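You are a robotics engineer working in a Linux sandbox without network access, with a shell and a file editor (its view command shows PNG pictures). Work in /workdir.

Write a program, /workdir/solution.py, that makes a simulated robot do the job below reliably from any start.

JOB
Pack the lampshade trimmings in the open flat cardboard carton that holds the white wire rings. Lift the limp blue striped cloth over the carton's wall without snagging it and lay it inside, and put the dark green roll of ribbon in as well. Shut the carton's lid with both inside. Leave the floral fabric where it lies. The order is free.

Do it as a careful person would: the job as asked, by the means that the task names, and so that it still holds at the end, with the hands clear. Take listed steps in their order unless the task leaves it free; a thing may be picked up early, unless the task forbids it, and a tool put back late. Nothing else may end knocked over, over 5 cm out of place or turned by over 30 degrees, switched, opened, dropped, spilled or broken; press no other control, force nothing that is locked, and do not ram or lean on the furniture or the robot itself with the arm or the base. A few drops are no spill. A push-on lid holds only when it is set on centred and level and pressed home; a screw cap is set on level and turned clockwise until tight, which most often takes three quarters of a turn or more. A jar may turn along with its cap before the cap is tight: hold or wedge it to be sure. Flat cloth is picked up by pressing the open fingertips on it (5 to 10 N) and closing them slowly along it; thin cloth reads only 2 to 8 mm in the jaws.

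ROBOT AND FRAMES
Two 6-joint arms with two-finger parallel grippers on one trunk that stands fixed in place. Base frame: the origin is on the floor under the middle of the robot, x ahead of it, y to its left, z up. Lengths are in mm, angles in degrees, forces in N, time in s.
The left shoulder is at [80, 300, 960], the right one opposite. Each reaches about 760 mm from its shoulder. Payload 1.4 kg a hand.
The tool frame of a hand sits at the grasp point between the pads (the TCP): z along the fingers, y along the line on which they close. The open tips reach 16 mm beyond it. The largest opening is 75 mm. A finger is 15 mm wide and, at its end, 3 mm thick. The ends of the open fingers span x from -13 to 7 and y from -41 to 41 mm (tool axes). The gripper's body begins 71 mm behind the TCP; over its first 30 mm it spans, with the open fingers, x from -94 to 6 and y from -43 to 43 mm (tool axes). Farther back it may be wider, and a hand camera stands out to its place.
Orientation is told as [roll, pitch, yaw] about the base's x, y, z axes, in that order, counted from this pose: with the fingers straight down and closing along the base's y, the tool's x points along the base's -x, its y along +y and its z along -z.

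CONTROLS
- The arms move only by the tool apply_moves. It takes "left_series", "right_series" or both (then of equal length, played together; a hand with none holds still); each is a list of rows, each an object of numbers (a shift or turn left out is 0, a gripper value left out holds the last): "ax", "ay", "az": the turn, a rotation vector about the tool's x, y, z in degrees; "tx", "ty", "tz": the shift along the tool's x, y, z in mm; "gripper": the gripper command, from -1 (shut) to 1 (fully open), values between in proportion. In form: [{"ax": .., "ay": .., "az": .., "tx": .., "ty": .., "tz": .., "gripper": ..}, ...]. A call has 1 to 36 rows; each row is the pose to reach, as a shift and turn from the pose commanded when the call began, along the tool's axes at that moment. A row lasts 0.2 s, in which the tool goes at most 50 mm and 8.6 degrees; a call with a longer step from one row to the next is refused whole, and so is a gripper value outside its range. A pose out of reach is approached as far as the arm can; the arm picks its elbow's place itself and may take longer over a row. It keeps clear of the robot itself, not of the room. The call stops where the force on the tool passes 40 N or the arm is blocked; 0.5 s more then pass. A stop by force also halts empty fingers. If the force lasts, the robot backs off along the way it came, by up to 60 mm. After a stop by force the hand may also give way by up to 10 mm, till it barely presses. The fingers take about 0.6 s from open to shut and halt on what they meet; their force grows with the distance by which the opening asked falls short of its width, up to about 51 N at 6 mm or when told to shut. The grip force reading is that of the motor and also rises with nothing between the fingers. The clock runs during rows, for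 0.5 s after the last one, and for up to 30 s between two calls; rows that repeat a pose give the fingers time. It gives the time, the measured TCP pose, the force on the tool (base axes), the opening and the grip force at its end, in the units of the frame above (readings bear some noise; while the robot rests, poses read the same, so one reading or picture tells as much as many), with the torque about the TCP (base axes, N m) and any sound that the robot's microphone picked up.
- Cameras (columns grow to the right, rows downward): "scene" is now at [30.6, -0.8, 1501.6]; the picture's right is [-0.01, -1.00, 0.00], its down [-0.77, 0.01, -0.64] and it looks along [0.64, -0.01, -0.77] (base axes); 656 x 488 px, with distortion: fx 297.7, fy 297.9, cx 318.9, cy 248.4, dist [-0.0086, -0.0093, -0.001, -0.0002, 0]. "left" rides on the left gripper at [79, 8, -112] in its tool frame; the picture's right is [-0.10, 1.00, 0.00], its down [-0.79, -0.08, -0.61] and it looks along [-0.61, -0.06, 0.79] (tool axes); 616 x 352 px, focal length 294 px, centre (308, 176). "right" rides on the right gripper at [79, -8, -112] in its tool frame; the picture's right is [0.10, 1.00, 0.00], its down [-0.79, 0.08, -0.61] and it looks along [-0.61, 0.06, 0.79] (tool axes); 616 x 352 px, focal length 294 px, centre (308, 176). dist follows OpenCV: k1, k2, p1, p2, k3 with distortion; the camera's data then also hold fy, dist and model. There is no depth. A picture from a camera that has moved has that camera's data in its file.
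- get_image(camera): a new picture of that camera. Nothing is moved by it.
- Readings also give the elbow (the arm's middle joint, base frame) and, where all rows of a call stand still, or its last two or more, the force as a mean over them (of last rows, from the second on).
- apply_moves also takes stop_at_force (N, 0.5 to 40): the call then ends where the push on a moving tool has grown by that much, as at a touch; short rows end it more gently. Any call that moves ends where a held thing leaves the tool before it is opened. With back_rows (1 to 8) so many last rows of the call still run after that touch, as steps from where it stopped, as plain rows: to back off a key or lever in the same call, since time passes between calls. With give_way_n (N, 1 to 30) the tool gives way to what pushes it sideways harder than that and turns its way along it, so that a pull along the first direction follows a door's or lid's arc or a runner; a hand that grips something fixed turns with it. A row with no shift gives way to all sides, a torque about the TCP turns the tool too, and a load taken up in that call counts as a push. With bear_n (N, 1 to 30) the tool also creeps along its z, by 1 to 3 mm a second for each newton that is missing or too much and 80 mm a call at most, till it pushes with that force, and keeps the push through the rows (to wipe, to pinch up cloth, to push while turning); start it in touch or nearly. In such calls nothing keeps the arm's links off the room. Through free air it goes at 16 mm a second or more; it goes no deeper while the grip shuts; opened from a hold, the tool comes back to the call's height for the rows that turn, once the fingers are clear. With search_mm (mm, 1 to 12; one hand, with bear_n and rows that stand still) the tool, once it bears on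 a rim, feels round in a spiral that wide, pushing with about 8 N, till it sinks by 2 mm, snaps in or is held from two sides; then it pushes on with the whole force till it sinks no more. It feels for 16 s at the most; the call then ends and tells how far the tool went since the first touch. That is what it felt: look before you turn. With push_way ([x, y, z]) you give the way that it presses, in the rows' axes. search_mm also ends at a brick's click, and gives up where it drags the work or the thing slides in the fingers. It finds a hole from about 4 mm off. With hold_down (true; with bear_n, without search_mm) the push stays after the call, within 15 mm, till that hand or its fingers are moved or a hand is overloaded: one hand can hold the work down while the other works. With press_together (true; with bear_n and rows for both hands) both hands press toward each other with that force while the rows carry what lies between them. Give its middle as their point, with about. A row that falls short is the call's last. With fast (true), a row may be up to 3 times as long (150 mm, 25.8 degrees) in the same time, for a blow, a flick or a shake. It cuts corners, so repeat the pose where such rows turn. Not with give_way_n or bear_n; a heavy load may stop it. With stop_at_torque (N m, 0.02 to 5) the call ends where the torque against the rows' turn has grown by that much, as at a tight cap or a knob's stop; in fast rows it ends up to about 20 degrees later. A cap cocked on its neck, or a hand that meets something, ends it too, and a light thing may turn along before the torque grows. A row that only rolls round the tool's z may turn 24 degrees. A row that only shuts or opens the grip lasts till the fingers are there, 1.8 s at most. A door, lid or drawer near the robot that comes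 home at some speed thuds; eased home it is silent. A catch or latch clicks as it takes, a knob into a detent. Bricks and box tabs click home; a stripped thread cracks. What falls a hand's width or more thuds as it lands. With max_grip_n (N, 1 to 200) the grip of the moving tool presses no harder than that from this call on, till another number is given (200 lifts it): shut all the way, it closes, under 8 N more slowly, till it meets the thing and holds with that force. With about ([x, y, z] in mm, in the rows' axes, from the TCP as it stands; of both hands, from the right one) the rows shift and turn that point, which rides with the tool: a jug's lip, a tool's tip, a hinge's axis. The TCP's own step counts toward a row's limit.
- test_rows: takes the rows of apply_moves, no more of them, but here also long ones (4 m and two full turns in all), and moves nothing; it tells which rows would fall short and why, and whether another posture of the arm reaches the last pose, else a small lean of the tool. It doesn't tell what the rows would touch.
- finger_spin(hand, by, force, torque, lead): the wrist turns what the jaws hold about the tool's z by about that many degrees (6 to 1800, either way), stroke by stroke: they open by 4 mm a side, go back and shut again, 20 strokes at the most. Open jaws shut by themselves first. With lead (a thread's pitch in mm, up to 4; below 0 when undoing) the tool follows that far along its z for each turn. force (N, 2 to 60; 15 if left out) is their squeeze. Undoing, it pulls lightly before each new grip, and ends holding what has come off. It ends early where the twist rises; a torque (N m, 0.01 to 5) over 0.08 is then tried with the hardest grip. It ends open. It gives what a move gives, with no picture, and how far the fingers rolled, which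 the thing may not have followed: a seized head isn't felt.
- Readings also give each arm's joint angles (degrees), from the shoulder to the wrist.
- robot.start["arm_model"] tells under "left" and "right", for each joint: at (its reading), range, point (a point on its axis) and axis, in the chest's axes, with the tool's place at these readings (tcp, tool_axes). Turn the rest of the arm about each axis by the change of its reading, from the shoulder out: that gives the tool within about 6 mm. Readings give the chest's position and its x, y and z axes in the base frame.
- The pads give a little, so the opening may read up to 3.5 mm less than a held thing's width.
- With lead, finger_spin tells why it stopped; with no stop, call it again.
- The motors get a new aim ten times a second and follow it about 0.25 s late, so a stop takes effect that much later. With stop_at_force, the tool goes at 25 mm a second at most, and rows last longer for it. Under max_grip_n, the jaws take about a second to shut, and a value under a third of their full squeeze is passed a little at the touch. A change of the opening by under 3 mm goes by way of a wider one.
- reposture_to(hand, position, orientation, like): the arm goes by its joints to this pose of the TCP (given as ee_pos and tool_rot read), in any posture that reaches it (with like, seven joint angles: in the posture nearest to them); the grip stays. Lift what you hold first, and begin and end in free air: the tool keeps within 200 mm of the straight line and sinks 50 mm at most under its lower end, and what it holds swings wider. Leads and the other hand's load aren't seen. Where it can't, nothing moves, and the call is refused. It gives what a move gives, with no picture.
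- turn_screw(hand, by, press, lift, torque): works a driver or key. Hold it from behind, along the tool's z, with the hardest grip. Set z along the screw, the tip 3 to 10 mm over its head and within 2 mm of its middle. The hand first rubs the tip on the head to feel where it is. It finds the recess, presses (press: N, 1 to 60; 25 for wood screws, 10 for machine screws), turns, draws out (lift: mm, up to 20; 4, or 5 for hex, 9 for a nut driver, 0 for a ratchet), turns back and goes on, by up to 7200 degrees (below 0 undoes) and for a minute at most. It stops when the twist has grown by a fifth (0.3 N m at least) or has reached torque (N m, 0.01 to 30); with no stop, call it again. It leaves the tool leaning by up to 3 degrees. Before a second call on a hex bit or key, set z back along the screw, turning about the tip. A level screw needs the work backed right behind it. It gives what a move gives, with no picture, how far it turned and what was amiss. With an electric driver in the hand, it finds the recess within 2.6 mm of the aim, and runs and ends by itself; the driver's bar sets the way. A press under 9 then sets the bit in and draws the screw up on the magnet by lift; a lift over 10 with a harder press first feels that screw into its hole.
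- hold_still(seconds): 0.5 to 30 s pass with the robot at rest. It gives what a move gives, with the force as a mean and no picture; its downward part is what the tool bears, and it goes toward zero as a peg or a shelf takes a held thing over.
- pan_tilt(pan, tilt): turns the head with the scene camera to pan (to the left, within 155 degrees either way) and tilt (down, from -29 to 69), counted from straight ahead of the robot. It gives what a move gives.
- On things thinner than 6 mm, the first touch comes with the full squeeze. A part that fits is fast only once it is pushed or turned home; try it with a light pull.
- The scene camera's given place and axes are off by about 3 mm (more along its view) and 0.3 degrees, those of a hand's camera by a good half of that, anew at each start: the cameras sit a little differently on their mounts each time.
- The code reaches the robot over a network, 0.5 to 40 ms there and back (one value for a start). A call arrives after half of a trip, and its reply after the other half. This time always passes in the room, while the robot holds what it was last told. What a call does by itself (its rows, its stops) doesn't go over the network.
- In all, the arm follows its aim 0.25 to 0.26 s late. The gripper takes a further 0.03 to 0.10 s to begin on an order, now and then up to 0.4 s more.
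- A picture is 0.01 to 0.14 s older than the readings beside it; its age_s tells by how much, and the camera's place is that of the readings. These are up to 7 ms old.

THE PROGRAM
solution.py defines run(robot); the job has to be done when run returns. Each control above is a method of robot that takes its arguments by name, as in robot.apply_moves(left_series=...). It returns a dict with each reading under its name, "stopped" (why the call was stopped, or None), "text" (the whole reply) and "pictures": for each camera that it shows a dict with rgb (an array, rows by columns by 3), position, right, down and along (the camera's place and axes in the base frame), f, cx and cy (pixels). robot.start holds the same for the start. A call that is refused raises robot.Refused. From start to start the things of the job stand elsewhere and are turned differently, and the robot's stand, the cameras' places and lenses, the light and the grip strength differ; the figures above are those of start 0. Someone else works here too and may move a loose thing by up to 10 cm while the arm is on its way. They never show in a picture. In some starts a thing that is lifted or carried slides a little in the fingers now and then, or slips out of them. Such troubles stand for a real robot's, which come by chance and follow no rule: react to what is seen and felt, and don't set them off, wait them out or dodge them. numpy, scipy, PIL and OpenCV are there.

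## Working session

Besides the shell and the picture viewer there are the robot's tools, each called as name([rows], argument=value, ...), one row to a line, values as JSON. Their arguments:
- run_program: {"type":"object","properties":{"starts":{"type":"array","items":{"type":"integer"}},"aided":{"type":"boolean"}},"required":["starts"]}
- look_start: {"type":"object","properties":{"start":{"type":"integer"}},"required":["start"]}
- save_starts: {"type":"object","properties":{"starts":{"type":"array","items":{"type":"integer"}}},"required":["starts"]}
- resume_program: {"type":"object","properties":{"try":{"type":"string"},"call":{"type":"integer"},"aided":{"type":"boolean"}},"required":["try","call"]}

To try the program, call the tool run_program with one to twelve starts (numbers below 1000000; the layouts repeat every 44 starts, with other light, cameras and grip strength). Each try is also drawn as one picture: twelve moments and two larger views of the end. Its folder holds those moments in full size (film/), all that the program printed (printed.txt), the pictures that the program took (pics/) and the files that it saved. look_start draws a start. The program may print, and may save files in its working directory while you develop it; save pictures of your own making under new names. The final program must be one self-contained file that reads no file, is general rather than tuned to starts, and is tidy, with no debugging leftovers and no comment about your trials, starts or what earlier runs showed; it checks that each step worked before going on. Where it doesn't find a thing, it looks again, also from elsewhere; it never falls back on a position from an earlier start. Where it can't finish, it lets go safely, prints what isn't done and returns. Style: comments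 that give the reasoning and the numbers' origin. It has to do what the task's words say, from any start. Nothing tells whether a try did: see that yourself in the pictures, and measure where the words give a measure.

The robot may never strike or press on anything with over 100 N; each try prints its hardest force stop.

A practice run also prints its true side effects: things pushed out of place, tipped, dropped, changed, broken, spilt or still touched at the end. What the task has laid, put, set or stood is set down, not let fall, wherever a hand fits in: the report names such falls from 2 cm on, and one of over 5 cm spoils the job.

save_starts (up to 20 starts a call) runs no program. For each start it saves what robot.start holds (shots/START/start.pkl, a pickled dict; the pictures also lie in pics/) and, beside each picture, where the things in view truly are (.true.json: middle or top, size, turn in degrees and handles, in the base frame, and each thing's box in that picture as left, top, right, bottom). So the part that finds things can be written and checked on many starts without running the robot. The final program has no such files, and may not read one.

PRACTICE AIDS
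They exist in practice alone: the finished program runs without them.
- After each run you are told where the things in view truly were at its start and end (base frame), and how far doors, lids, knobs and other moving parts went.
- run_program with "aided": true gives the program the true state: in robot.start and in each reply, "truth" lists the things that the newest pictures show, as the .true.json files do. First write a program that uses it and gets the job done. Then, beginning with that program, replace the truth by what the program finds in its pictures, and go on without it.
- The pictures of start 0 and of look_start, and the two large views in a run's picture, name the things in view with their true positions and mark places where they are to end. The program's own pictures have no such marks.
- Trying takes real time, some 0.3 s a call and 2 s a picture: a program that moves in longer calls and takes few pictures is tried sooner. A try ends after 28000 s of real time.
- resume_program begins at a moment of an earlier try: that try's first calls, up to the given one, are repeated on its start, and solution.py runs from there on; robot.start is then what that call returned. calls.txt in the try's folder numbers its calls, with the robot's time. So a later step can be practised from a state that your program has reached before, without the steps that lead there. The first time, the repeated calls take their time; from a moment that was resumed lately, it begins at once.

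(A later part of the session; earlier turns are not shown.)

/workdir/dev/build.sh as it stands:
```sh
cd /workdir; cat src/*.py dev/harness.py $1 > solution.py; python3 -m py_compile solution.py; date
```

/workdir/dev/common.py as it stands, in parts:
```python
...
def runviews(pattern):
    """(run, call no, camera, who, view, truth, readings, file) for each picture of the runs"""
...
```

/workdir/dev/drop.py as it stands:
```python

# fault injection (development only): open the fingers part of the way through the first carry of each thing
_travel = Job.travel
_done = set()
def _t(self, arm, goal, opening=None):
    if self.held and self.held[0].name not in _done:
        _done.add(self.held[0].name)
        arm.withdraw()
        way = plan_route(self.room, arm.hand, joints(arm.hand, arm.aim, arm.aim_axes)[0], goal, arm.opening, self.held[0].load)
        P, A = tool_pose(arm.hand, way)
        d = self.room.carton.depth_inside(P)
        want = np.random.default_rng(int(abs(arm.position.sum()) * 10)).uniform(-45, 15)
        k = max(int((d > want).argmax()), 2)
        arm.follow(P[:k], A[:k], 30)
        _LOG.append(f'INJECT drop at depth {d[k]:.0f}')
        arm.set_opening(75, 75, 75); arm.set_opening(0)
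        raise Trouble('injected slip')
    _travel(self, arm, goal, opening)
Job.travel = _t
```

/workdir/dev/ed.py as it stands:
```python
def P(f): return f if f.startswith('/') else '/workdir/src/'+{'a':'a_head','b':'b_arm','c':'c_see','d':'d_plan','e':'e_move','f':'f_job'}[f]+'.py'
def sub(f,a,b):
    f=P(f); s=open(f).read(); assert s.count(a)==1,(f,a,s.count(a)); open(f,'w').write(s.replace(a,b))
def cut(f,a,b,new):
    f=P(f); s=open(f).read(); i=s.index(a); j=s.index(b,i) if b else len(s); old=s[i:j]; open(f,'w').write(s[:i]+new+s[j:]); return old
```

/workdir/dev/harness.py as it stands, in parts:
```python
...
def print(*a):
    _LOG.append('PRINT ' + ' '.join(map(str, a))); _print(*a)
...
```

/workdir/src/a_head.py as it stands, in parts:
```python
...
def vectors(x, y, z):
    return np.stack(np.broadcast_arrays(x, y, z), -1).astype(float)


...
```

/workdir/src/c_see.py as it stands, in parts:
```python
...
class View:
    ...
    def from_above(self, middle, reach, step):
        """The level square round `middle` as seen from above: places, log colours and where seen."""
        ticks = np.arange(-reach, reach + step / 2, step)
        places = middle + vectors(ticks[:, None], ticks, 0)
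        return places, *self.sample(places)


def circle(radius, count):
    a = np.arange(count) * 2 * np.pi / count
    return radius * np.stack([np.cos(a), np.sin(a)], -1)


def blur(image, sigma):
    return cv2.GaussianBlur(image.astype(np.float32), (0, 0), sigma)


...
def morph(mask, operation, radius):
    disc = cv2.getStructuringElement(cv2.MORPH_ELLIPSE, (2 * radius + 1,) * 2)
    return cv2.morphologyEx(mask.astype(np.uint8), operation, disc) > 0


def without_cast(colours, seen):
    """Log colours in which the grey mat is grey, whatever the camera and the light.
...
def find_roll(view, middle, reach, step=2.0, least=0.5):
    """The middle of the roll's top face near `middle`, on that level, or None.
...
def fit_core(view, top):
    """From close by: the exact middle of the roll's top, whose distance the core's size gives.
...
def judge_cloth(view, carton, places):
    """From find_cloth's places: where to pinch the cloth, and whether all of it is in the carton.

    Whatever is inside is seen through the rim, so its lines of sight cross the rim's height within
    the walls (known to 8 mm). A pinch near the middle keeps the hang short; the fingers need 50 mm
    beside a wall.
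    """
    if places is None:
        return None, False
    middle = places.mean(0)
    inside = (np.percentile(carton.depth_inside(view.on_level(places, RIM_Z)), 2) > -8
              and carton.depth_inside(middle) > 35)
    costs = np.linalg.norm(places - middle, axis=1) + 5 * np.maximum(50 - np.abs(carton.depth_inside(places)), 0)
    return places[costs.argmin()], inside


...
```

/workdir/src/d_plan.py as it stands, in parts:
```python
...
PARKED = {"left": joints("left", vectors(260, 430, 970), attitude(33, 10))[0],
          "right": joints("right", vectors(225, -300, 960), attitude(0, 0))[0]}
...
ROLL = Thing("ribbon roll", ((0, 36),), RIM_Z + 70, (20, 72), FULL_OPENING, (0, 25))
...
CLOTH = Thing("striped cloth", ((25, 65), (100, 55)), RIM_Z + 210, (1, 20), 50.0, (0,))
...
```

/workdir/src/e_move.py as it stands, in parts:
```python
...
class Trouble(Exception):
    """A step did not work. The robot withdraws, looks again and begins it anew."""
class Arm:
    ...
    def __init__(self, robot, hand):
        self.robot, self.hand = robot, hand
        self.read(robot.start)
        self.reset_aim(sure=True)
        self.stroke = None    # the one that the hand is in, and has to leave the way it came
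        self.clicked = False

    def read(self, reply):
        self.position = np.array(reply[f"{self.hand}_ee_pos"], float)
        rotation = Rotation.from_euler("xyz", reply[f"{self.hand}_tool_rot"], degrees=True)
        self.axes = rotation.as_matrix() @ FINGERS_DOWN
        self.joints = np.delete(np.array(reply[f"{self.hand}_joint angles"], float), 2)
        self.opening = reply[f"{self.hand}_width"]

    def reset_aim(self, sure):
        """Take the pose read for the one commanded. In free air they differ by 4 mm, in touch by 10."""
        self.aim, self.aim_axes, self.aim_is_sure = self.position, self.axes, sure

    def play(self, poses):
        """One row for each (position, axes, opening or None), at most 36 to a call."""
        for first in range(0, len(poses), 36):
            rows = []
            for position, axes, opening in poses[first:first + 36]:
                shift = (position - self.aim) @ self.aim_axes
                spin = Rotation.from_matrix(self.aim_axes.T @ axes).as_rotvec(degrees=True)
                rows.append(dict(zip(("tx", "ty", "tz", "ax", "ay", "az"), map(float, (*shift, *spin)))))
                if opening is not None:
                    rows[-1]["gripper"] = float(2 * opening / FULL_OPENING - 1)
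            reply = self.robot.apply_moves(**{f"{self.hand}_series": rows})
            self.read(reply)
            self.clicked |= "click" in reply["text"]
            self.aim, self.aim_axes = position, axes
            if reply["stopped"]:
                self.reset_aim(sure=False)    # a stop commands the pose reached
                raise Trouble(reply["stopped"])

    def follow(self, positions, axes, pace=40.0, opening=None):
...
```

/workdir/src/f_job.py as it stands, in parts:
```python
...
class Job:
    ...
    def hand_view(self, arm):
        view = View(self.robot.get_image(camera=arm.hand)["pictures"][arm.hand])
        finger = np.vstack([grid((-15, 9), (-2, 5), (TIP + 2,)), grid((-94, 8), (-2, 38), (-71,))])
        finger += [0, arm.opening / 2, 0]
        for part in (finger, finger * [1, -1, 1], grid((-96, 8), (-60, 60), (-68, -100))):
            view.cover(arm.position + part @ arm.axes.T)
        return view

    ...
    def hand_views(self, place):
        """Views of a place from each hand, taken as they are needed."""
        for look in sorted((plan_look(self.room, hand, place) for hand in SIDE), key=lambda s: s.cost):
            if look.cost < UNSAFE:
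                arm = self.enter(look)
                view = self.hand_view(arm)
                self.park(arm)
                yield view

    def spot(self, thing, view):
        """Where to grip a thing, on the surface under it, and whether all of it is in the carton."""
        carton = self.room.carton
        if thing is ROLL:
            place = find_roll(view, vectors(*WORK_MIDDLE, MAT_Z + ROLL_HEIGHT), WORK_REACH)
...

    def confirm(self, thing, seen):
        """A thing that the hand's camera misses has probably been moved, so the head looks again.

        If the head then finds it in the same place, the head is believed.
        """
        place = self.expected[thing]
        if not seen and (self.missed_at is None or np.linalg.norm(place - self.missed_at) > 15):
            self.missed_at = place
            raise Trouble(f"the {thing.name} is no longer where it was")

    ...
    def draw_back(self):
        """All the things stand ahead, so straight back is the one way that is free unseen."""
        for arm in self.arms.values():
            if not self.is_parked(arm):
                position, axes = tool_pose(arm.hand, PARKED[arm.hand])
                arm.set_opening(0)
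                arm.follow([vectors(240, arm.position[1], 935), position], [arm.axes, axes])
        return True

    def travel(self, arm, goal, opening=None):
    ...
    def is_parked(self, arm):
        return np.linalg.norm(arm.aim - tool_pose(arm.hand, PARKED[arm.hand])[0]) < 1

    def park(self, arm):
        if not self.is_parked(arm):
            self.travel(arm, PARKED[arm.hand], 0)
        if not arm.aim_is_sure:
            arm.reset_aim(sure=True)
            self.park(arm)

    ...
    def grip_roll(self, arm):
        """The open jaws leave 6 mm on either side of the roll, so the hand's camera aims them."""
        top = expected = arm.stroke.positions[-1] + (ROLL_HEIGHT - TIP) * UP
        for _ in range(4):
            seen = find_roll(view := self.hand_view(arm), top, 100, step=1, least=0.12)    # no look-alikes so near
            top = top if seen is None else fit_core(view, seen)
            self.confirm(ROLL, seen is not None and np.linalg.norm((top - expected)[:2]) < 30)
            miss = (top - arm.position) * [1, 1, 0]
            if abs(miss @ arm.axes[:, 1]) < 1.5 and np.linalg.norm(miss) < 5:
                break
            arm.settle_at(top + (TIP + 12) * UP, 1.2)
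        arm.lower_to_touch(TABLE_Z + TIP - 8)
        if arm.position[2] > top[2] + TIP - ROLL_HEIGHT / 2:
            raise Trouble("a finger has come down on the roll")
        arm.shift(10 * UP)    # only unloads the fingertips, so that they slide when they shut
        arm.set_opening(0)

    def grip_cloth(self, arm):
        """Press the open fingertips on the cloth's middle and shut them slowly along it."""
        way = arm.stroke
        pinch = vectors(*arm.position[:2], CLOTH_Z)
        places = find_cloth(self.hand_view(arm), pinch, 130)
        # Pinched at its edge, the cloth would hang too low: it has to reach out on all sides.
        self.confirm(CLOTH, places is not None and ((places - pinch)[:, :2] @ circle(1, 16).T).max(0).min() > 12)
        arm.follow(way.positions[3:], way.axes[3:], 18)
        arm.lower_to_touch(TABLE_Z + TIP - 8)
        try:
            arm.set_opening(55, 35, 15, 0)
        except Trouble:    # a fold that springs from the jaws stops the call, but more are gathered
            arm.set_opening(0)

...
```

View /workdir/dev/z.jpg

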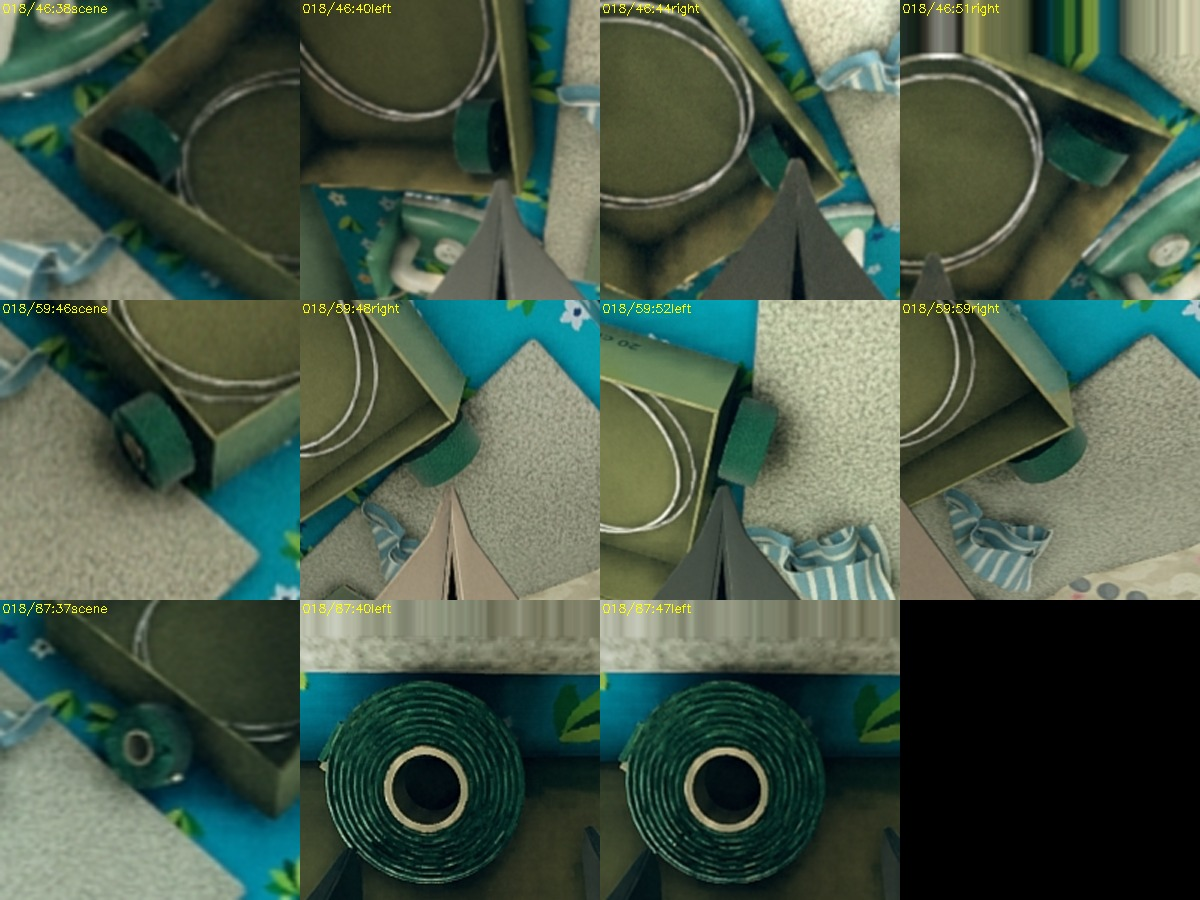

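```bash
cd /workdir/dev; grep -h "find_roll: \[" ../runs/018_start46/log.txt | tail -2; cat > t12.py <<'E'
exec(open('/workdir/dev/common.py').read())
def ribbon(view, middle, reach):
    places, colours, seen = view.from_above(middle, reach, 2)
    red, green, blue = np.moveaxis(blur(without_cast(colours, seen), 1), -1, 0)
    m = seen & (green - red > 0.55) & (green - blue > -0.12) & (green - blue < 0.3)
    return places, m, colours
tiles=[]
for pat in ('018_start46','018_start59','018_start87','016_start55'):
    row=[]; seen=[]
    for r,n,cam,who,v,T,rd,f in runviews(pat):
        if n>(44 if '59' in pat else 36) and who in('locate','hand_views') and cam not in seen:
            seen.append(cam); view=v(); t=np.array(T['ribbon roll']['centre'],float)
            p,m,c=ribbon(view,vectors(450,0,801),450)
            im=np.clip(np.exp(c)-12,0,255).astype(np.uint8)[:,:,::-1].copy(); im[m]=(0,0,255); im[morph(m,cv2.MORPH_OPEN,5)]=(255,0,255)
            row.append(cv2.resize(im[::-1,::-1],(320,320)))
    tiles+=row
tiles+=[tiles[0]*0]*(-len(tiles)%4)
cv2.imwrite('z.jpg',np.vstack([np.hstack(tiles[i:i+4]) for i in range(0,len(tiles),4)]),[1,92])
E
python3 t12.py
```

```text
      find_roll: [858.0, 390.0, 801.0] (0.2s)
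      find_roll: [856.0, 386.0, 801.0] (0.2s)
```

View /workdir/dev/z.jpg

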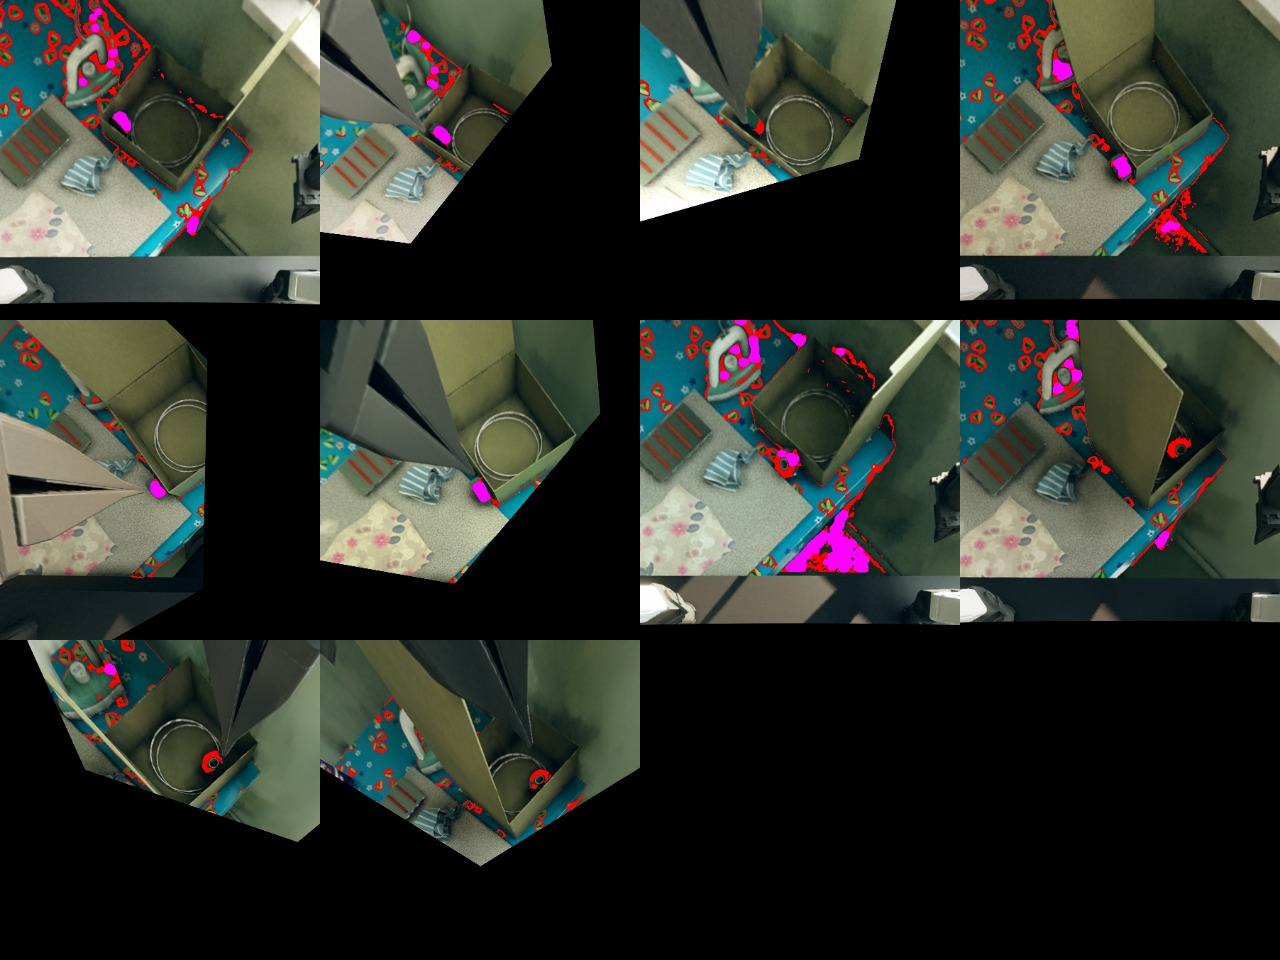

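```bash
cd /workdir/dev && python3 - <<'E'
import glob,re,numpy as np
E=[]
for f in glob.glob('/workdir/runs/01[4-7]*/log.txt'):
    for l in open(f):
        m=re.search(r'travel<park (.) (\[.*?\])',l)
        if m: E.append(np.linalg.norm(np.array(eval(m.group(2)))-{'l':(260,430,970),'r':(225,-300,960)}[m.group(1)]))
print(len(E),np.sort(E)[-8:].round(1))
from ed import *
sub('e','''        self.reset_aim(sure=True)
''','''        self.reset_aim()
''')
sub('e','''    def reset_aim(self, sure):''','''    def reset_aim(self):''')
sub('e','''        self.aim, self.aim_axes, self.aim_is_sure = self.position, self.axes, sure
''','''        self.aim, self.aim_axes = self.position, self.axes
''')
sub('e','''            if reply["stopped"]:
                self.reset_aim(sure=False)    # a stop commands the pose reached
                raise Trouble(reply["stopped"])
''','''            # A press leaves the hand up to 45 mm off its aim. A stop commands the pose reached.
            if reply["stopped"] or np.linalg.norm(self.position - self.aim) > 60:
                self.reset_aim()
                raise Trouble(reply["stopped"] or f"the {self.hand} hand has not got there")
''')
sub('f','''        if not self.is_parked(arm):
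            self.travel(arm, PARKED[arm.hand], 0)
        if not arm.aim_is_sure:
            arm.reset_aim(sure=True)
            self.park(arm)
''','''        """Friction leaves the folded arm under 10 mm off; more shows that `aim` has gone astray."""
        for _ in range(2):
            if not self.is_parked(arm):
                self.travel(arm, PARKED[arm.hand], 0)
            if np.linalg.norm(arm.position - arm.aim) > 10:
                arm.reset_aim()
''')
sub('f','''            seen = find_roll(view := self.hand_view(arm), top, 100, step=1, least=0.12)    # no look-alikes so near
            top = top if seen is None else fit_core(view, seen)
            self.confirm(ROLL, seen is not None and np.linalg.norm((top - expected)[:2]) < 30)
''','''            view = self.hand_view(arm)
            seen = find_roll(view, top, 100, step=1, least=0.12)    # its size is not known well from so near
            seen = None if seen is None else fit_core(view, seen)
            if seen is not None and np.linalg.norm((seen - expected)[:2]) < 30:
                top = seen
            else:
                self.miss(ROLL)
''')
sub('f','''            miss = (top - arm.position) * [1, 1, 0]
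            if abs(miss @ arm.axes[:, 1]) < 1.5 and np.linalg.norm(miss) < 5:''','''            off = (top - arm.position) * [1, 1, 0]
            if abs(off @ arm.axes[:, 1]) < 1.5 and np.linalg.norm(off) < 5:''')
sub('f','''    def confirm(self, thing, seen):''','''    def miss(self, thing):''')
sub('f','''        if not seen and (self.missed_at is None or np.linalg.norm(place - self.missed_at) > 15):''','''        if self.missed_at is None or np.linalg.norm(place - self.missed_at) > 15:''')
sub('f','''        self.confirm(CLOTH, places is not None and ((places - pinch)[:, :2] @ circle(1, 16).T).max(0).min() > 12)
''','''        if places is None or ((places - pinch)[:, :2] @ circle(1, 16).T).max(0).min() < 12:
            self.miss(CLOTH)
''')
sub('c','the fingers need 50 mm','the fingers need 30 mm')
sub('c','np.maximum(50 - np.abs','np.maximum(30 - np.abs')
E
cd ..; sh dev/build.sh dev/drop.py; python3 - <<'E'
import glob,re,numpy as np
R=[]
for f in sorted(glob.glob('/workdir/runs/01[4-7]*/log.txt')):
    e=None
    for l in open(f):
        if 'plan_pick' in l: e=np.array([float(x) for x in re.search(r'end \[(.*?)\]',l).group(1).split()])
        if 'fit_core' in l: s=np.array(eval(re.search(r'(\[.*?\])',l).group(1))); R.append((round(np.linalg.norm((s-e)[:2])),f.split('/')[-2][-2:]))
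print(sorted(set(R))[-16:])
E
```

```text
133 [5.6 5.6 5.7 5.8 5.9 6.  7.1 8.3]
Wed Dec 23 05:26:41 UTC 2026
[(15, '72'), (15, '87'), (16, '49'), (16, '55'), (16, '63'), (16, '87'), (17, '60'), (17, '61'), (18, '63'), (20, '61'), (21, '61'), (26, '73'), (27, '55'), (30, '73'), (33, '73'), (40, '47')]
```

```bash
cd /workdir && cat dev/build.sh && wc -l src/*.py && cat src/a_head.py src/b_arm.py
```

```text
cd /workdir; cat src/*.py dev/harness.py $1 > solution.py; python3 -m py_compile solution.py; date
   67 src/a_head.py
  139 src/b_arm.py
  350 src/c_see.py
  306 src/d_plan.py
  101 src/e_move.py
  393 src/f_job.py
 1356 total
"""Pack the ribbon roll and the striped cloth into the ring carton and shut its lid.

The head camera finds the table, the carton, the roll and the cloth; the hand cameras aim each
grip. A model of the arms, made of spheres, chooses the hand, its poses and its way round the open
lid. Lengths are in mm and angles in degrees, in the robot's base frame.
"""
from contextlib import suppress
from dataclasses import dataclass, replace
from itertools import cycle

import cv2
import numpy as np
from scipy.spatial.transform import Rotation, Slerp

# Heights and sizes of the things, as measured on them.
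TABLE_Z = 760.0
MAT_Z = 772.0                    # the wool mat is 12 mm thick
CLOTH_Z = 792.0                  # the mean height of the crumpled cloth's surface
FLOOR_Z = 763.0                  # inside the carton, on 3 mm card
RIM_Z = 837.0
HALF_X, HALF_Y = 125.0, 135.0    # the carton along its hinge and across it
LID_LENGTH = 272.0
LID_OPEN = 105.0                 # where the crease holds the open lid; refined from the picture
SILL_Z = 1000.0                  # the underside of the window sill, which is 20 mm thick
ROLL_RADIUS, ROLL_HEIGHT = 31.5, 29.0
CORE_RADIUS = 13.7               # the outside of the roll's card core, which is 2.5 mm thick

UP = np.array([0.0, 0.0, 1.0])
FINGERS_DOWN = np.diag([-1.0, 1.0, -1.0])    # the tool's axes (columns) at roll = pitch = yaw = 0
SIDE = {"left": 1.0, "right": -1.0}


def unit(v):
    return v / np.linalg.norm(v, axis=-1, keepdims=True)


def dot(a, b):
    return (a * b).sum(-1)


def vectors(x, y, z):
    return np.stack(np.broadcast_arrays(x, y, z), -1).astype(float)


def grid(*ticks):
    return np.stack(np.meshgrid(*ticks, indexing="ij"), -1).reshape(-1, len(ticks)).astype(float)


def turn(axis, angle):
    """Rotation matrices about the base's axis 0, 1 or 2, for one angle or an array of them."""
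    a = np.radians(angle)
    i, j = (axis + 1) % 3, (axis + 2) % 3
    m = np.zeros(np.shape(a) + (3, 3))
    m[..., axis, axis] = 1
    m[..., i, i] = m[..., j, j] = np.cos(a)
    m[..., j, i], m[..., i, j] = np.sin(a), -np.sin(a)
    return m


def attitude(heading, lean, roll=0.0):
    """Tool axes with the fingers leaning from straight down toward a heading, then rolled.

    Without roll the two fingertips are level with each other.
    """
    return turn(2, heading) @ turn(1, -lean) @ turn(2, roll) @ FINGERS_DOWN


# ---------------------------------------------------------------- the arms' geometry

# Link lengths and joint ranges, from robot.start["arm_model"] (its third joint is fixed).
FOOT = np.array([60.0, 300.0, 960.0])        # the left arm's upright axis at shoulder height
SHOULDER_OUT, UPPER_ARM, FOREARM, FOREARM_SKEW, WRIST = 20.0, 264.0, 252.3, 13.77, 74.0
WRIST_TO_TCP = np.array([44.0, 0.0, 166.3])
JOINT_LOW = np.array([-148.0, -88.0, 2.0, -88.0, 2.0, -118.0])
JOINT_HIGH = np.array([173.0, 118.0, 175.0, 88.0, 178.0, 118.0])
PLATE_X, PLATE_Y, PLATE_Z = 165.0, 410.0, 893.0    # front, sides and top of the plate they stand on
FULL_OPENING = 75.0
HAND_CAMERA = np.array([79.0, 0.0, -112.0])  # in the tool's axes
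TIP = 16.0                                   # the fingertips beyond the TCP


def foot(hand):
    return FOOT * [1, SIDE[hand], 1]


def bearing(hand, point):
    """The heading from the arm's upright axis to a point."""
    d = point - foot(hand)
    return np.degrees(np.arctan2(d[..., 1], d[..., 0]))


def chain(hand, q):
    """Shoulder, elbow, wrist pitch joint, wrist centre and TCP at joints q, each with its axes."""
    s = SIDE[hand]
    plane = turn(2, -s * q[..., 0])
    upper = plane @ turn(1, q[..., 1])
    fore = upper @ turn(1, q[..., 2] - FOREARM_SKEW)
    wrist = upper @ turn(1, q[..., 2] + q[..., 3])
    tool = wrist @ turn(0, s * (90 - q[..., 4])) @ turn(2, -s * q[..., 5])
    steps = [foot(hand) + SHOULDER_OUT * plane[..., 0], UPPER_ARM * upper[..., 2],
             FOREARM * fore[..., 2], WRIST * wrist[..., 2], tool @ WRIST_TO_TCP]
    return list(zip(np.cumsum(steps, 0), (upper, fore, wrist, wrist, tool)))


def tool_pose(hand, q):
    return chain(hand, q)[-1]


def joints(hand, position, axes):
    """Joint angles for tool poses, and the slack: how far each pose is from being out of reach.

    The slack is the least of the mm left before the arm is stretched and of the degrees left to a
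    joint's end, counted as 3 mm each (about what a degree of the wrist moves the fingertips).
    """
    s = SIDE[hand]
    centre = position - axes @ WRIST_TO_TCP
    heading = bearing(hand, centre)
    plane = turn(2, heading)
    out, across, x, z = plane[..., 0], plane[..., 1], axes[..., 0], axes[..., 2]
    link = unit(z - dot(z, across)[..., None] * across)
    span = centre - WRIST * link - foot(hand) - SHOULDER_OUT * out
    length = np.linalg.norm(span, axis=-1)
    bend = np.arccos(np.clip((length**2 - UPPER_ARM**2 - FOREARM**2) / (2 * UPPER_ARM * FOREARM), -1, 1))
    shoulder = (np.arctan2(dot(span, out), span[..., 2])
                - np.arctan2(FOREARM * np.sin(bend), UPPER_ARM + FOREARM * np.cos(bend)))
    elbow = bend + np.radians(FOREARM_SKEW)
    pitch = np.arctan2(dot(link, out), link[..., 2]) % (2 * np.pi) - shoulder - elbow
    yaw = np.pi / 2 + s * np.arcsin(np.clip(dot(z, across), -1, 1))
    unrolled = np.cross(across, link)
    roll = -s * np.arctan2(dot(np.cross(unrolled, x), z), dot(unrolled, x))
    q = np.degrees(np.stack([-s * np.radians(heading), shoulder, elbow, pitch, yaw, roll], -1))
    to_end = np.minimum(q - JOINT_LOW, JOINT_HIGH - q).min(-1)
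    return q, np.minimum(UPPER_ARM + FOREARM - length, 3 * to_end)


# Spheres (x, y, z, radius) in tool axes, from the gripper's stated spans and side views of it.
# A finger's y counts outward from its pad.
FINGER = np.array([[-3, 1, 9, 7], [-8, 3, -8, 12], [-16, 4, -30, 19], [-14, 9, -58, 22],
                   [-45, 9, -58, 22], [-75, 10, -72, 23], [-4, 23, -74, 13], [-84, 23, -74, 13]], float)
PALM = np.array([[x, y, -88, 21] for x in (-12, -44, -76) for y in (-38, 38)]
                + [[-44, 0, -115, 38], [-44, 0, -155, 34], [-44, 0, -195, 36], [-80, 0, -108, 20],
                   [15, 3, -120, 11], [35, 4, -121, 11], [55, 6, -122, 11], [88, 9, -124, 21]], float)
TIP_SPHERES = 6      # the first spheres of arm_spheres(): the last 45 mm of both fingers


def arm_spheres(hand, q, opening):
    """Centres (..., n, 3) and radii (n) of spheres that cover the hand and the arm."""
    (shoulder, _), (elbow, fore), (pitch, wrist), (centre, _), (tcp, tool) = chain(hand, q)
    finger = FINGER + [0, opening / 2, 0, 0]
    fingers = np.stack([finger, finger * [1, -1, 1, 1]], 1).reshape(-1, 4)
    local = np.vstack([fingers, PALM * [1, SIDE[hand], 1, 1]])
    crank = elbow + fore @ [-58.0, 0.0, 14.0]    # the forearm starts 60 mm beside the elbow's axis
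    links = [(centre + wrist @ [-66.0, 0.0, -12.0], 43), (pitch, 42), (elbow, 55), (crank, 55)]
    links += [(crank + k * (pitch - crank), 38) for k in (0.2, 0.36, 0.52, 0.68, 0.84)]
    links += [(shoulder + k * (elbow - shoulder), 42) for k in (0.4, 0.6, 0.8)]
    on_tool = tcp[..., None, :] + local[:, :3] @ np.swapaxes(tool, -1, -2)
    return (np.concatenate([on_tool, np.stack([c for c, _ in links], -2)], -2),
            np.concatenate([local[:, 3], [r for _, r in links]]))


# ---------------------------------------------------------------- the carton

@dataclass(frozen=True)
class Carton:
    """Its own x runs along the hinge, which is on the rim at +y; its z counts from the floor."""
    x: float
    y: float
    yaw: float
    lid: float

    def to_base(self, points):
        return np.asarray(points) @ turn(2, self.yaw).T + [self.x, self.y, 0]

    def to_own(self, points):
        return (np.asarray(points) - [self.x, self.y, 0]) @ turn(2, self.yaw)

    def is_near(self, poses):
        """Whether poses (x, y, yaw) differ from its own by no more than two pictures of it may."""
        return (np.abs(np.asarray(poses) - [self.x, self.y, self.yaw]) < [15, 15, 5]).all(-1)

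    def depth_inside(self, points):
        """How far within the walls points lie, seen from above (negative outside)."""
        return ([HALF_X, HALF_Y] - np.abs(self.to_own(points)[..., :2])).min(-1)


def on_lid(along, out, angle, off=0.0):
    """In the carton's axes: a point `out` from the hinge and `off` the lid's outer face."""
    c, s = np.cos(np.radians(angle)), np.sin(np.radians(angle))
    return vectors(along, HALF_Y - out * c + off * s, RIM_Z + out * s + off * c)


@dataclass(frozen=True)
class Sill:
    """The window sill beside the table. It runs from its far corner back past the robot."""
    corner: np.ndarray
    outward: np.ndarray
    onward: np.ndarray

    def clearance(self, carton):
        """By how much the lid will pass it on its way down; negative where it would catch on it."""
        swept = grid((-HALF_X, HALF_X), np.linspace(0, LID_LENGTH, 40), np.linspace(0, carton.lid, 50))
        offsets = carton.to_base(on_lid(*swept.T)) - self.corner
        abreast = (offsets @ self.onward < 15) & (offsets[:, 2] > -8) & (offsets[:, 2] < 28)
        return np.min(-offsets[abreast] @ self.outward, initial=np.inf)
```

```bash
cd /workdir && cat src/c_see.py
```

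```text
# ---------------------------------------------------------------- seeing

class View:
    """A picture with its camera; `free` marks the pixels that the robot itself does not cover."""

    def __init__(self, picture):
        self.rgb = np.asarray(picture["rgb"], np.float32)
        self.eye = np.asarray(picture["position"], float)
        self.axes = np.array([picture["right"], picture["down"], picture["along"]], float)
        self.focal = np.array([picture["f"], picture.get("fy", picture["f"])])
        self.centre = np.array([picture["cx"], picture["cy"]])
        self.dist = picture.get("dist", np.zeros(5))
        self.free = np.ones(self.rgb.shape[:2], np.float32)

    def cover(self, corners):
        """Mark a convex part of the robot, unless it is beside or behind the camera."""
        if (unit(corners - self.eye) @ self.axes[2] > 0.2).all():
            outline = cv2.convexHull(self.project(corners).round().astype(np.int32))
            cv2.fillConvexPoly(self.free, outline, 0)

    def cover_sphere(self, centre, radius):
        sight = unit(centre - self.eye)
        side = unit(np.cross(sight, self.axes[1]))
        self.cover(centre + circle(radius, 12) @ [side, np.cross(sight, side)])

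    def project(self, points):
        local = (points - self.eye) @ self.axes.T
        x, y = np.moveaxis(local[..., :2] / np.maximum(local[..., 2:], 1), -1, 0)
        k1, k2, p1, p2, k3 = self.dist
        r2 = np.minimum(x * x + y * y, 3)    # beyond the picture's corners the polynomial folds back
        gain = 1 + r2 * (k1 + r2 * (k2 + r2 * k3))
        bent = np.stack([x * gain + 2 * p1 * x * y + p2 * (r2 + 2 * x * x),
                         y * gain + 2 * p2 * x * y + p1 * (r2 + 2 * y * y)], -1)
        return self.centre + self.focal * bent

    def on_level(self, points, z):
        """Where the lines of sight through points cross the height z."""
        return self.eye + (points - self.eye) * (z - self.eye[2]) / (points[..., 2:] - self.eye[2])

    def sample(self, places):
        """The log colours at a sheet of places, and which of them are seen.

        In log colours, differences between channels are hues that hold in light and in shade; the
        12 added keeps the grain of dark pixels from counting as colour.
        """
        pixels = self.project(places).astype(np.float32)
        colours = np.log(cv2.remap(self.rgb, pixels, None, cv2.INTER_LINEAR) + 12)
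        return colours, cv2.remap(self.free, pixels, None, cv2.INTER_LINEAR) > 0.99

    def from_above(self, middle, reach, step):
        """The level square round `middle` as seen from above: places, log colours and where seen."""
        ticks = np.arange(-reach, reach + step / 2, step)
        places = middle + vectors(ticks[:, None], ticks, 0)
        return places, *self.sample(places)


def circle(radius, count):
    a = np.arange(count) * 2 * np.pi / count
    return radius * np.stack([np.cos(a), np.sin(a)], -1)


def blur(image, sigma):
    return cv2.GaussianBlur(image.astype(np.float32), (0, 0), sigma)


def shifted(image, offset):
    """What an image shows `offset` (rows, columns) away from each pixel."""
    move = np.float32([[1, 0, -offset[1]], [0, 1, -offset[0]]])
    return cv2.warpAffine(image.astype(np.float32), move, image.shape[1::-1], borderMode=cv2.BORDER_REPLICATE)


def morph(mask, operation, radius):
    disc = cv2.getStructuringElement(cv2.MORPH_ELLIPSE, (2 * radius + 1,) * 2)
    return cv2.morphologyEx(mask.astype(np.uint8), operation, disc) > 0


def without_cast(colours, seen):
    """Log colours in which the grey mat is grey, whatever the camera and the light.

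    In red and in blue the mat falls short of green by 0.06 and 0.11, give or take 0.1. The floral
    fabric is nearly as grey but a little redder, hence the shares off the median.
    """
    red, green, blue = np.moveaxis(blur(colours, 1), -1, 0)
    grey = seen & (np.abs(red - green + 0.06) < 0.14) & (np.abs(blue - green + 0.11) < 0.12) & (green > 4.4)
    if grey.sum() < 200:
        return colours + [0.06, 0, 0.11]
    return colours - [np.percentile((red - green)[grey], 40), 0, np.percentile((blue - green)[grey], 60)]


def is_tablecloth(red, blue):
    """Blue exceeds red by over 1.4 on it, by 0.6 on the roll and by 0.4 on the cloth's stripes."""
    return blue - red > 1.05


def is_mat(red, green, blue):
    """Shade from the lamp leaves the bluer daylight, which adds up to 0.15."""
    return (np.abs(blue - red - 0.05) < 0.13) & (np.abs(blue - green) < 0.07) & (green > 4.2)


def find_table(view):
    """The table's sides as outward directions, and how far its cloth is seen to go in each."""
    places, colours, seen = view.from_above(vectors(550, 100, TABLE_Z), 700, 4)
    red, green, blue = np.moveaxis(blur(without_cast(colours, seen), 1), -1, 0)
    tablecloth = morph(seen & is_tablecloth(red, blue), cv2.MORPH_OPEN, 2)
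    mat = morph(seen & is_mat(red, green, blue), cv2.MORPH_OPEN, 3)
    border = places[morph(mat, cv2.MORPH_GRADIENT, 1) & morph(tablecloth, cv2.MORPH_DILATE, 6)]
    if len(border) < 50:
        return None

    # The mat lies square on the table. Seen along its sides, its border piles up in a few bins.
    def piling(yaw):
        bins = ((border @ turn(2, yaw))[:, :2] / 6 + 1000).astype(int)
        return sum((np.bincount(b) ** 2).sum() for b in bins.T)

    sides = turn(2, max(range(90), key=piling) + np.arange(0, 360, 90))[..., 0]
    return sides, np.percentile(places[tablecloth] @ sides.T, 99.8, axis=0)


def find_sill(view, outward, distance):
    """The sill beyond a side of the table, or None: the first long step from dark wall to white."""
    onward = np.cross(UP, outward) * np.sign(-outward[1])
    places = ((distance + np.arange(-50, 100, 2))[:, None, None] * outward
              + np.arange(-300, 700, 5)[:, None] * onward + SILL_Z * UP)
    colours, seen = view.sample(places)
    rises = (colours[8:, :, 2] - colours[:-8, :, 2]) * (seen[8:] & seen[:-8])    # about 0.5 at the sill
    steps = morph(rises > 0.25, cv2.MORPH_OPEN, 2)
    long = np.flatnonzero(steps.sum(1) > 16)
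    if not len(long):
        return None
    row = long[0] + (rises * steps)[long[0]:long[0] + 8].sum(1).argmax()
    return Sill(places[row + 4][steps[row]][-1], outward, onward)


EDGE_BINS = 16


def edge_maps(view, sigma):
    """For each direction in the picture: how clearly (0 to 1) an edge or a line runs that way."""
    colours = blur(np.log(view.rgb + 12), 0.7)
    gx, gy = (cv2.Scharr(colours, -1, *d, scale=1 / 32) for d in ((1, 0), (0, 1)))
    xx, xy, yy = (blur(dot(a, b), 1.0) for a, b in ((gx, gx), (gx, gy), (gy, gy)))
    maps = []
    for c, s in circle(1, 2 * EDGE_BINS)[:EDGE_BINS]:
        along = np.sqrt(np.abs(c * c * xx + 2 * c * s * xy + s * s * yy))
        across = np.sqrt(np.abs(s * s * xx - 2 * c * s * xy + c * c * yy))
        clear = np.maximum(across - 1.5 * along, 0)
        # Saturating lets the faint rim count nearly as much as the bright window. Patterned
        # surfaces reach up to 0.25 by chance; what the robot hides counts neither way.
        maps.append(blur((clear / (clear + 0.03) - 0.25) * view.free, sigma))
    return np.array(maps)


def carton_edges(lid, spacing):
    """Points along the carton's edges in its own axes, and the bit of edge each one stands for."""
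    corners = np.array([[-1, 1], [-1, -1], [1, -1], [1, 1]]) * [HALF_X, HALF_Y]
    rim, base = vectors(*corners.T, RIM_Z), vectors(*corners.T, TABLE_Z)
    top = on_lid(np.array([-HALF_X, HALF_X]), LID_LENGTH, lid)
    edges = [(rim[0], top[0]), (top[0], top[1]), (top[1], rim[3])] if lid > 10 else []
    for i in range(4):
        edges += [(rim[i - 1], rim[i]), (base[i - 1], base[i]), (base[i], rim[i])]
    points, bits = [], []
    for a, b in edges:
        n = round(np.linalg.norm(b - a) / spacing)
        points += [a + (k + 0.5) / n * (b - a) for k in range(n)]
        bits += [(b - a) / n] * n
    return np.array(points), np.array(bits)


def hidden_by_carton(points, eye, lid):
    """Whether a wall or the lid stands between points and the eye (all in the carton's axes)."""
    def through(p, e, axis, level, low, high):
        with np.errstate(divide="ignore", invalid="ignore"):
            share = (level - p[..., axis]) / (e[..., axis] - p[..., axis])
            hit = (share > 0.004) & (share < 1)    # a face does not hide its own edges
            for k in {0, 1, 2} - {axis}:
                at = p[..., k] + share * (e[..., k] - p[..., k])
                hit &= (at > low[k]) & (at < high[k])
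        return hit

    hinge, tilt = vectors(0, HALF_Y, RIM_Z), turn(0, -lid)
    hidden = through((points - hinge) @ tilt, (eye - hinge) @ tilt, 2, 0, (-HALF_X, -LID_LENGTH), (HALF_X, 0))
    for axis, level in ((0, -HALF_X), (0, HALF_X), (1, -HALF_Y), (1, HALF_Y)):
        hidden |= through(points, eye, axis, level, (-HALF_X, -HALF_Y, TABLE_Z), (HALF_X, HALF_Y, RIM_Z))
    return hidden


def look_up(view, image, points, poses):
    """An image's values at points of the carton for each pose (x, y, yaw); 0 beyond its borders."""
    pixels = view.project(points @ turn(2, -poses[:, 2]) + vectors(poses[:, :1], poses[:, 1:2], 0))
    within = np.clip(pixels, 0, np.array(image.shape[::-1]) - 1)
    column, row = np.moveaxis(within.round().astype(int), -1, 0)
    return image[row, column] * (within == pixels).all(-1), pixels, row, column


def edge_support(view, maps, poses, lid, spacing):
    """For each pose of the carton: the edge evidence along its outline, and the pixels in view."""
    points, bits = carton_edges(lid, spacing)
    free, pixels, row, column = look_up(view, view.free, points, poses)
    run = look_up(view, view.free, points + bits, poses)[1] - pixels
    direction = np.round(np.arctan2(run[..., 1], run[..., 0]) / np.pi * EDGE_BINS).astype(int) % EDGE_BINS
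    eyes = (view.eye - vectors(poses[:, :1], poses[:, 1:2], 0)) @ turn(2, poses[:, 2])
    length = np.linalg.norm(run, axis=-1) * free * ~hidden_by_carton(points, eyes, lid)
    return dot(maps[direction, row, column], length), length.sum(1)


def carton_faces(lid):
    """Points spread over the carton's box and lid, in its own axes."""
    return np.vstack([grid((-100, 100), (-110, 110), (TABLE_Z + 15, RIM_Z)),
                      on_lid(*grid((-100, 0, 100), (80, 160, 245)).T, lid)])


def fit_carton(view, poses, lid, last=None):
    """The carton that fits best near one of the poses and near that lid angle, or None.

    In full view the outline is some 900 pixels long, with a mean evidence of about 0.4. The mat has
    straight edges too, so a fit loses all its worth where half of it shows mat or tablecloth. To
    count as moved from where it was `last` seen, the carton has to fit a fifth better elsewhere.
    """
    wide, sharp = edge_maps(view, 2.5), edge_maps(view, 0.8)
    red, green, blue = np.moveaxis(blur(without_cast(np.log(view.rgb + 12), view.free > 0), 1.5), -1, 0)
    not_card = blur((is_tablecloth(red, blue) | is_mat(red, green, blue)) * view.free, 3)

    def rate(maps, poses, angle, spacing):
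        evidence, length = edge_support(view, maps, poses, angle, spacing)
        foreign = look_up(view, not_card, carton_faces(angle), poses)[0].mean(1)
        if last:
            evidence = evidence * np.where(last.is_near(poses), 1, 0.83)
        return np.maximum(evidence, 0) * (1 - 2 * foreign) - 0.5 * abs(angle - lid), length

    rough = np.concatenate([rate(wide, part, lid, 35)[0] for part in np.array_split(poses, len(poses) // 2000 + 1)])
    nudges, fits = grid(*[(0, -2, -1, 1, 2)] * 3), []
    for _ in range(6):
        pose, angle = poses[rough.argmax()], lid
        rough[(np.abs(poses - pose) < [35, 35, 12]).all(-1)] = -np.inf
        for maps, step in ((wide, 4), (wide, 0), (sharp, 2), (sharp, 1), (sharp, 1)):
            # 0.4 degrees move a wall's end by 1 mm. The round without a step tries all lid angles.
            trials = pose + (nudges * step * [1, 1, 0.4] if step else nudges[:1])
            angles = angle + step * np.array([0, -0.5, 0.5]) if step else np.arange(0, 121, 2.5)
            rating = np.array([rate(maps, trials, a, 12) for a in angles])
            i, j = np.unravel_index(rating[:, 0].argmax(), rating[:, 0].shape)
            pose, angle = trials[j], angles[i]
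        fits.append((*rating[i, :, j], Carton(*pose, angle)))
    evidence, length, carton = max(fits, key=lambda fit: fit[0])
    return carton if length > 350 and evidence > 0.2 * length else None


def carton_places(table):
    """Poses (x, y, yaw) to try. The carton may hide the table's end, and so lie beyond what is seen."""
    sides, distances = table
    poses = grid(np.arange(PLATE_X + HALF_X, 900, 16), range(-500, 500, 16), range(0, 360, 6))
    return poses[(poses[:, :2] @ sides[:, :2].T < distances + 120).all(1)]


def find_roll(view, middle, reach, step=2.0, least=0.5):
    """The middle of the roll's top face near `middle`, on that level, or None.

    All the way round it shows a dark hole, a white core and dark green ribbon. Each of these signs
    is scaled so that the roll reaches 0.6 or more, even in the bluish shade of the carton, while the
    tablecloth's flowers and leaves and the iron's dial stay at 0.4 or less in one of them.
    """
    places, colours, seen = view.from_above(middle, reach, step)
    colours = without_cast(colours, seen)
    sharp, smooth = blur(colours, 1 / step), blur(colours, 2.5 / step) * seen[..., None]
    likeness = []
    for ray in circle(1 / step, 16):
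        core_red, core_green, core_blue = np.moveaxis(shifted(sharp, (CORE_RADIUS - 1.5) * ray), -1, 0)
        red, green, blue = np.moveaxis(shifted(smooth, (CORE_RADIUS + ROLL_RADIUS) / 2 * ray), -1, 0)
        likeness.append(np.minimum.reduce([2 * (core_blue - smooth[..., 2]), 1 + core_red - core_green,
                                           core_red - red, 2 * (green - red), 3 + 10 * (green - blue)]))
    likeness = np.sort(likeness, 0)[4] * seen    # a quarter of it may be hidden
    return places[np.unravel_index(likeness.argmax(), seen.shape)] if likeness.max() > least else None


def fit_core(view, top):
    """From close by: the exact middle of the roll's top, whose distance the core's size gives.

    The hand is up to 15 mm lower than it reads, which would shift a slanting sight by 25 mm.
    """
    shifts = grid(np.arange(-3, 3.1, 0.5), np.arange(-3, 3.1, 0.5), range(-44, 45, 2))
    tops = top + shifts * [1, 1, 0] + shifts[:, 2:] * unit(top - view.eye)
    (core, _), (ribbon, seen) = (view.sample(tops[:, None] + vectors(*circle(CORE_RADIUS + off, 32).T, 0))
                                 for off in (-0.8, 0.8))
    return tops[dot((core - ribbon)[..., 0], seen).argmax()]


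def find_cloth(view, middle, reach):
    """The places near `middle`, on that level, that the striped cloth covers, or None.

    Light thrown back by the card turns its blue to grey, so it is told by its pattern: light lines
    some 21 mm apart, each between two bands that are darker by 0.3 and bluer by 0.25. Blur and
    folds leave a quarter of these contrasts. Nearly black pixels have no hue to go by.
    """
    places, colours, seen = view.from_above(middle, reach, 2)
    colours, seen = blur(without_cast(colours, seen), 0.6), morph(seen, cv2.MORPH_ERODE, 3)
    lines = repeated = np.zeros_like(seen)
    for along in circle(1, 16)[:8]:
        across = np.array([-along[1], along[0]])
        line, found = np.mean([shifted(colours, k * along) for k in np.linspace(-3, 3, 5)], 0), seen
        for band in (shifted(line, 4.5 * across), shifted(line, -4.5 * across)):
            (red, green, blue), (r, g, b) = np.moveaxis([band, line - band], -1, 1)
            found = (found & (g > 0.08) & (r - b > 0.05) & (b > 0.3 * g) & (b < g + 0.02) & (green > 3.8)
                     & (blue - red > 0.08) & (blue - green > -0.05) & ~is_tablecloth(red, blue))
        wide = morph(found, cv2.MORPH_DILATE, 2)
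        lines = lines | found
        repeated = repeated | found & (sum(shifted(wide, k * across) for k in (-12, -9, 9, 12)) > 0)
    patches = morph(morph(morph(lines, cv2.MORPH_CLOSE, 8), cv2.MORPH_OPEN, 3), cv2.MORPH_DILATE, 3)
    _, labels = cv2.connectedComponents(patches.astype(np.uint8))
    weights = np.bincount(labels.ravel(), (repeated & patches).ravel())
    # The cloth has 150 such pixels or more, other things have under 50.
    return places[labels == weights.argmax()] if weights.max() > 70 else None


def judge_cloth(view, carton, places):
    """From find_cloth's places: where to pinch the cloth, and whether all of it is in the carton.

    Whatever is inside is seen through the rim, so its lines of sight cross the rim's height within
    the walls (known to 8 mm). A pinch near the middle keeps the hang short; the fingers need 30 mm
    beside a wall.
    """
    if places is None:
        return None, False
    middle = places.mean(0)
    inside = (np.percentile(carton.depth_inside(view.on_level(places, RIM_Z)), 2) > -8
              and carton.depth_inside(middle) > 35)
    costs = np.linalg.norm(places - middle, axis=1) + 5 * np.maximum(30 - np.abs(carton.depth_inside(places)), 0)
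    return places[costs.argmin()], inside


def find_hang(view, grip):
    """How far the cloth seems to hang below the grip. Folds toward the camera add up to 70 mm."""
    places = find_cloth(view, grip - 80 * UP, 220)
    if places is None:
        return 0.0
    ahead, sights = (grip - view.eye) * [1, 1, 0], places - view.eye
    return grip[2] - view.eye[2] - (sights[:, 2] * (ahead @ ahead) / (sights @ ahead)).min()


def find_bare_mat(view, beside):
    """Places near `beside`, 35 mm apart, where the mat is bare for 60 mm all round."""
    places, colours, seen = view.from_above(vectors(*beside[:2], MAT_Z), 300, 5)
    red, green, blue = np.moveaxis(blur(without_cast(colours, seen), 1), -1, 0)
    mat = seen & is_mat(red, green, blue)
    room = 5 * cv2.distanceTransform(np.pad(mat, 1).astype(np.uint8), cv2.DIST_L2, 5)[1:-1, 1:-1]
    spots = []
    while room.max() >= 60:
        spots.append(places[np.unravel_index(room.argmax(), room.shape)])
        room[np.linalg.norm(places - spots[-1], axis=-1) < 35] = 0
    return np.array(spots).reshape(-1, 3)
```

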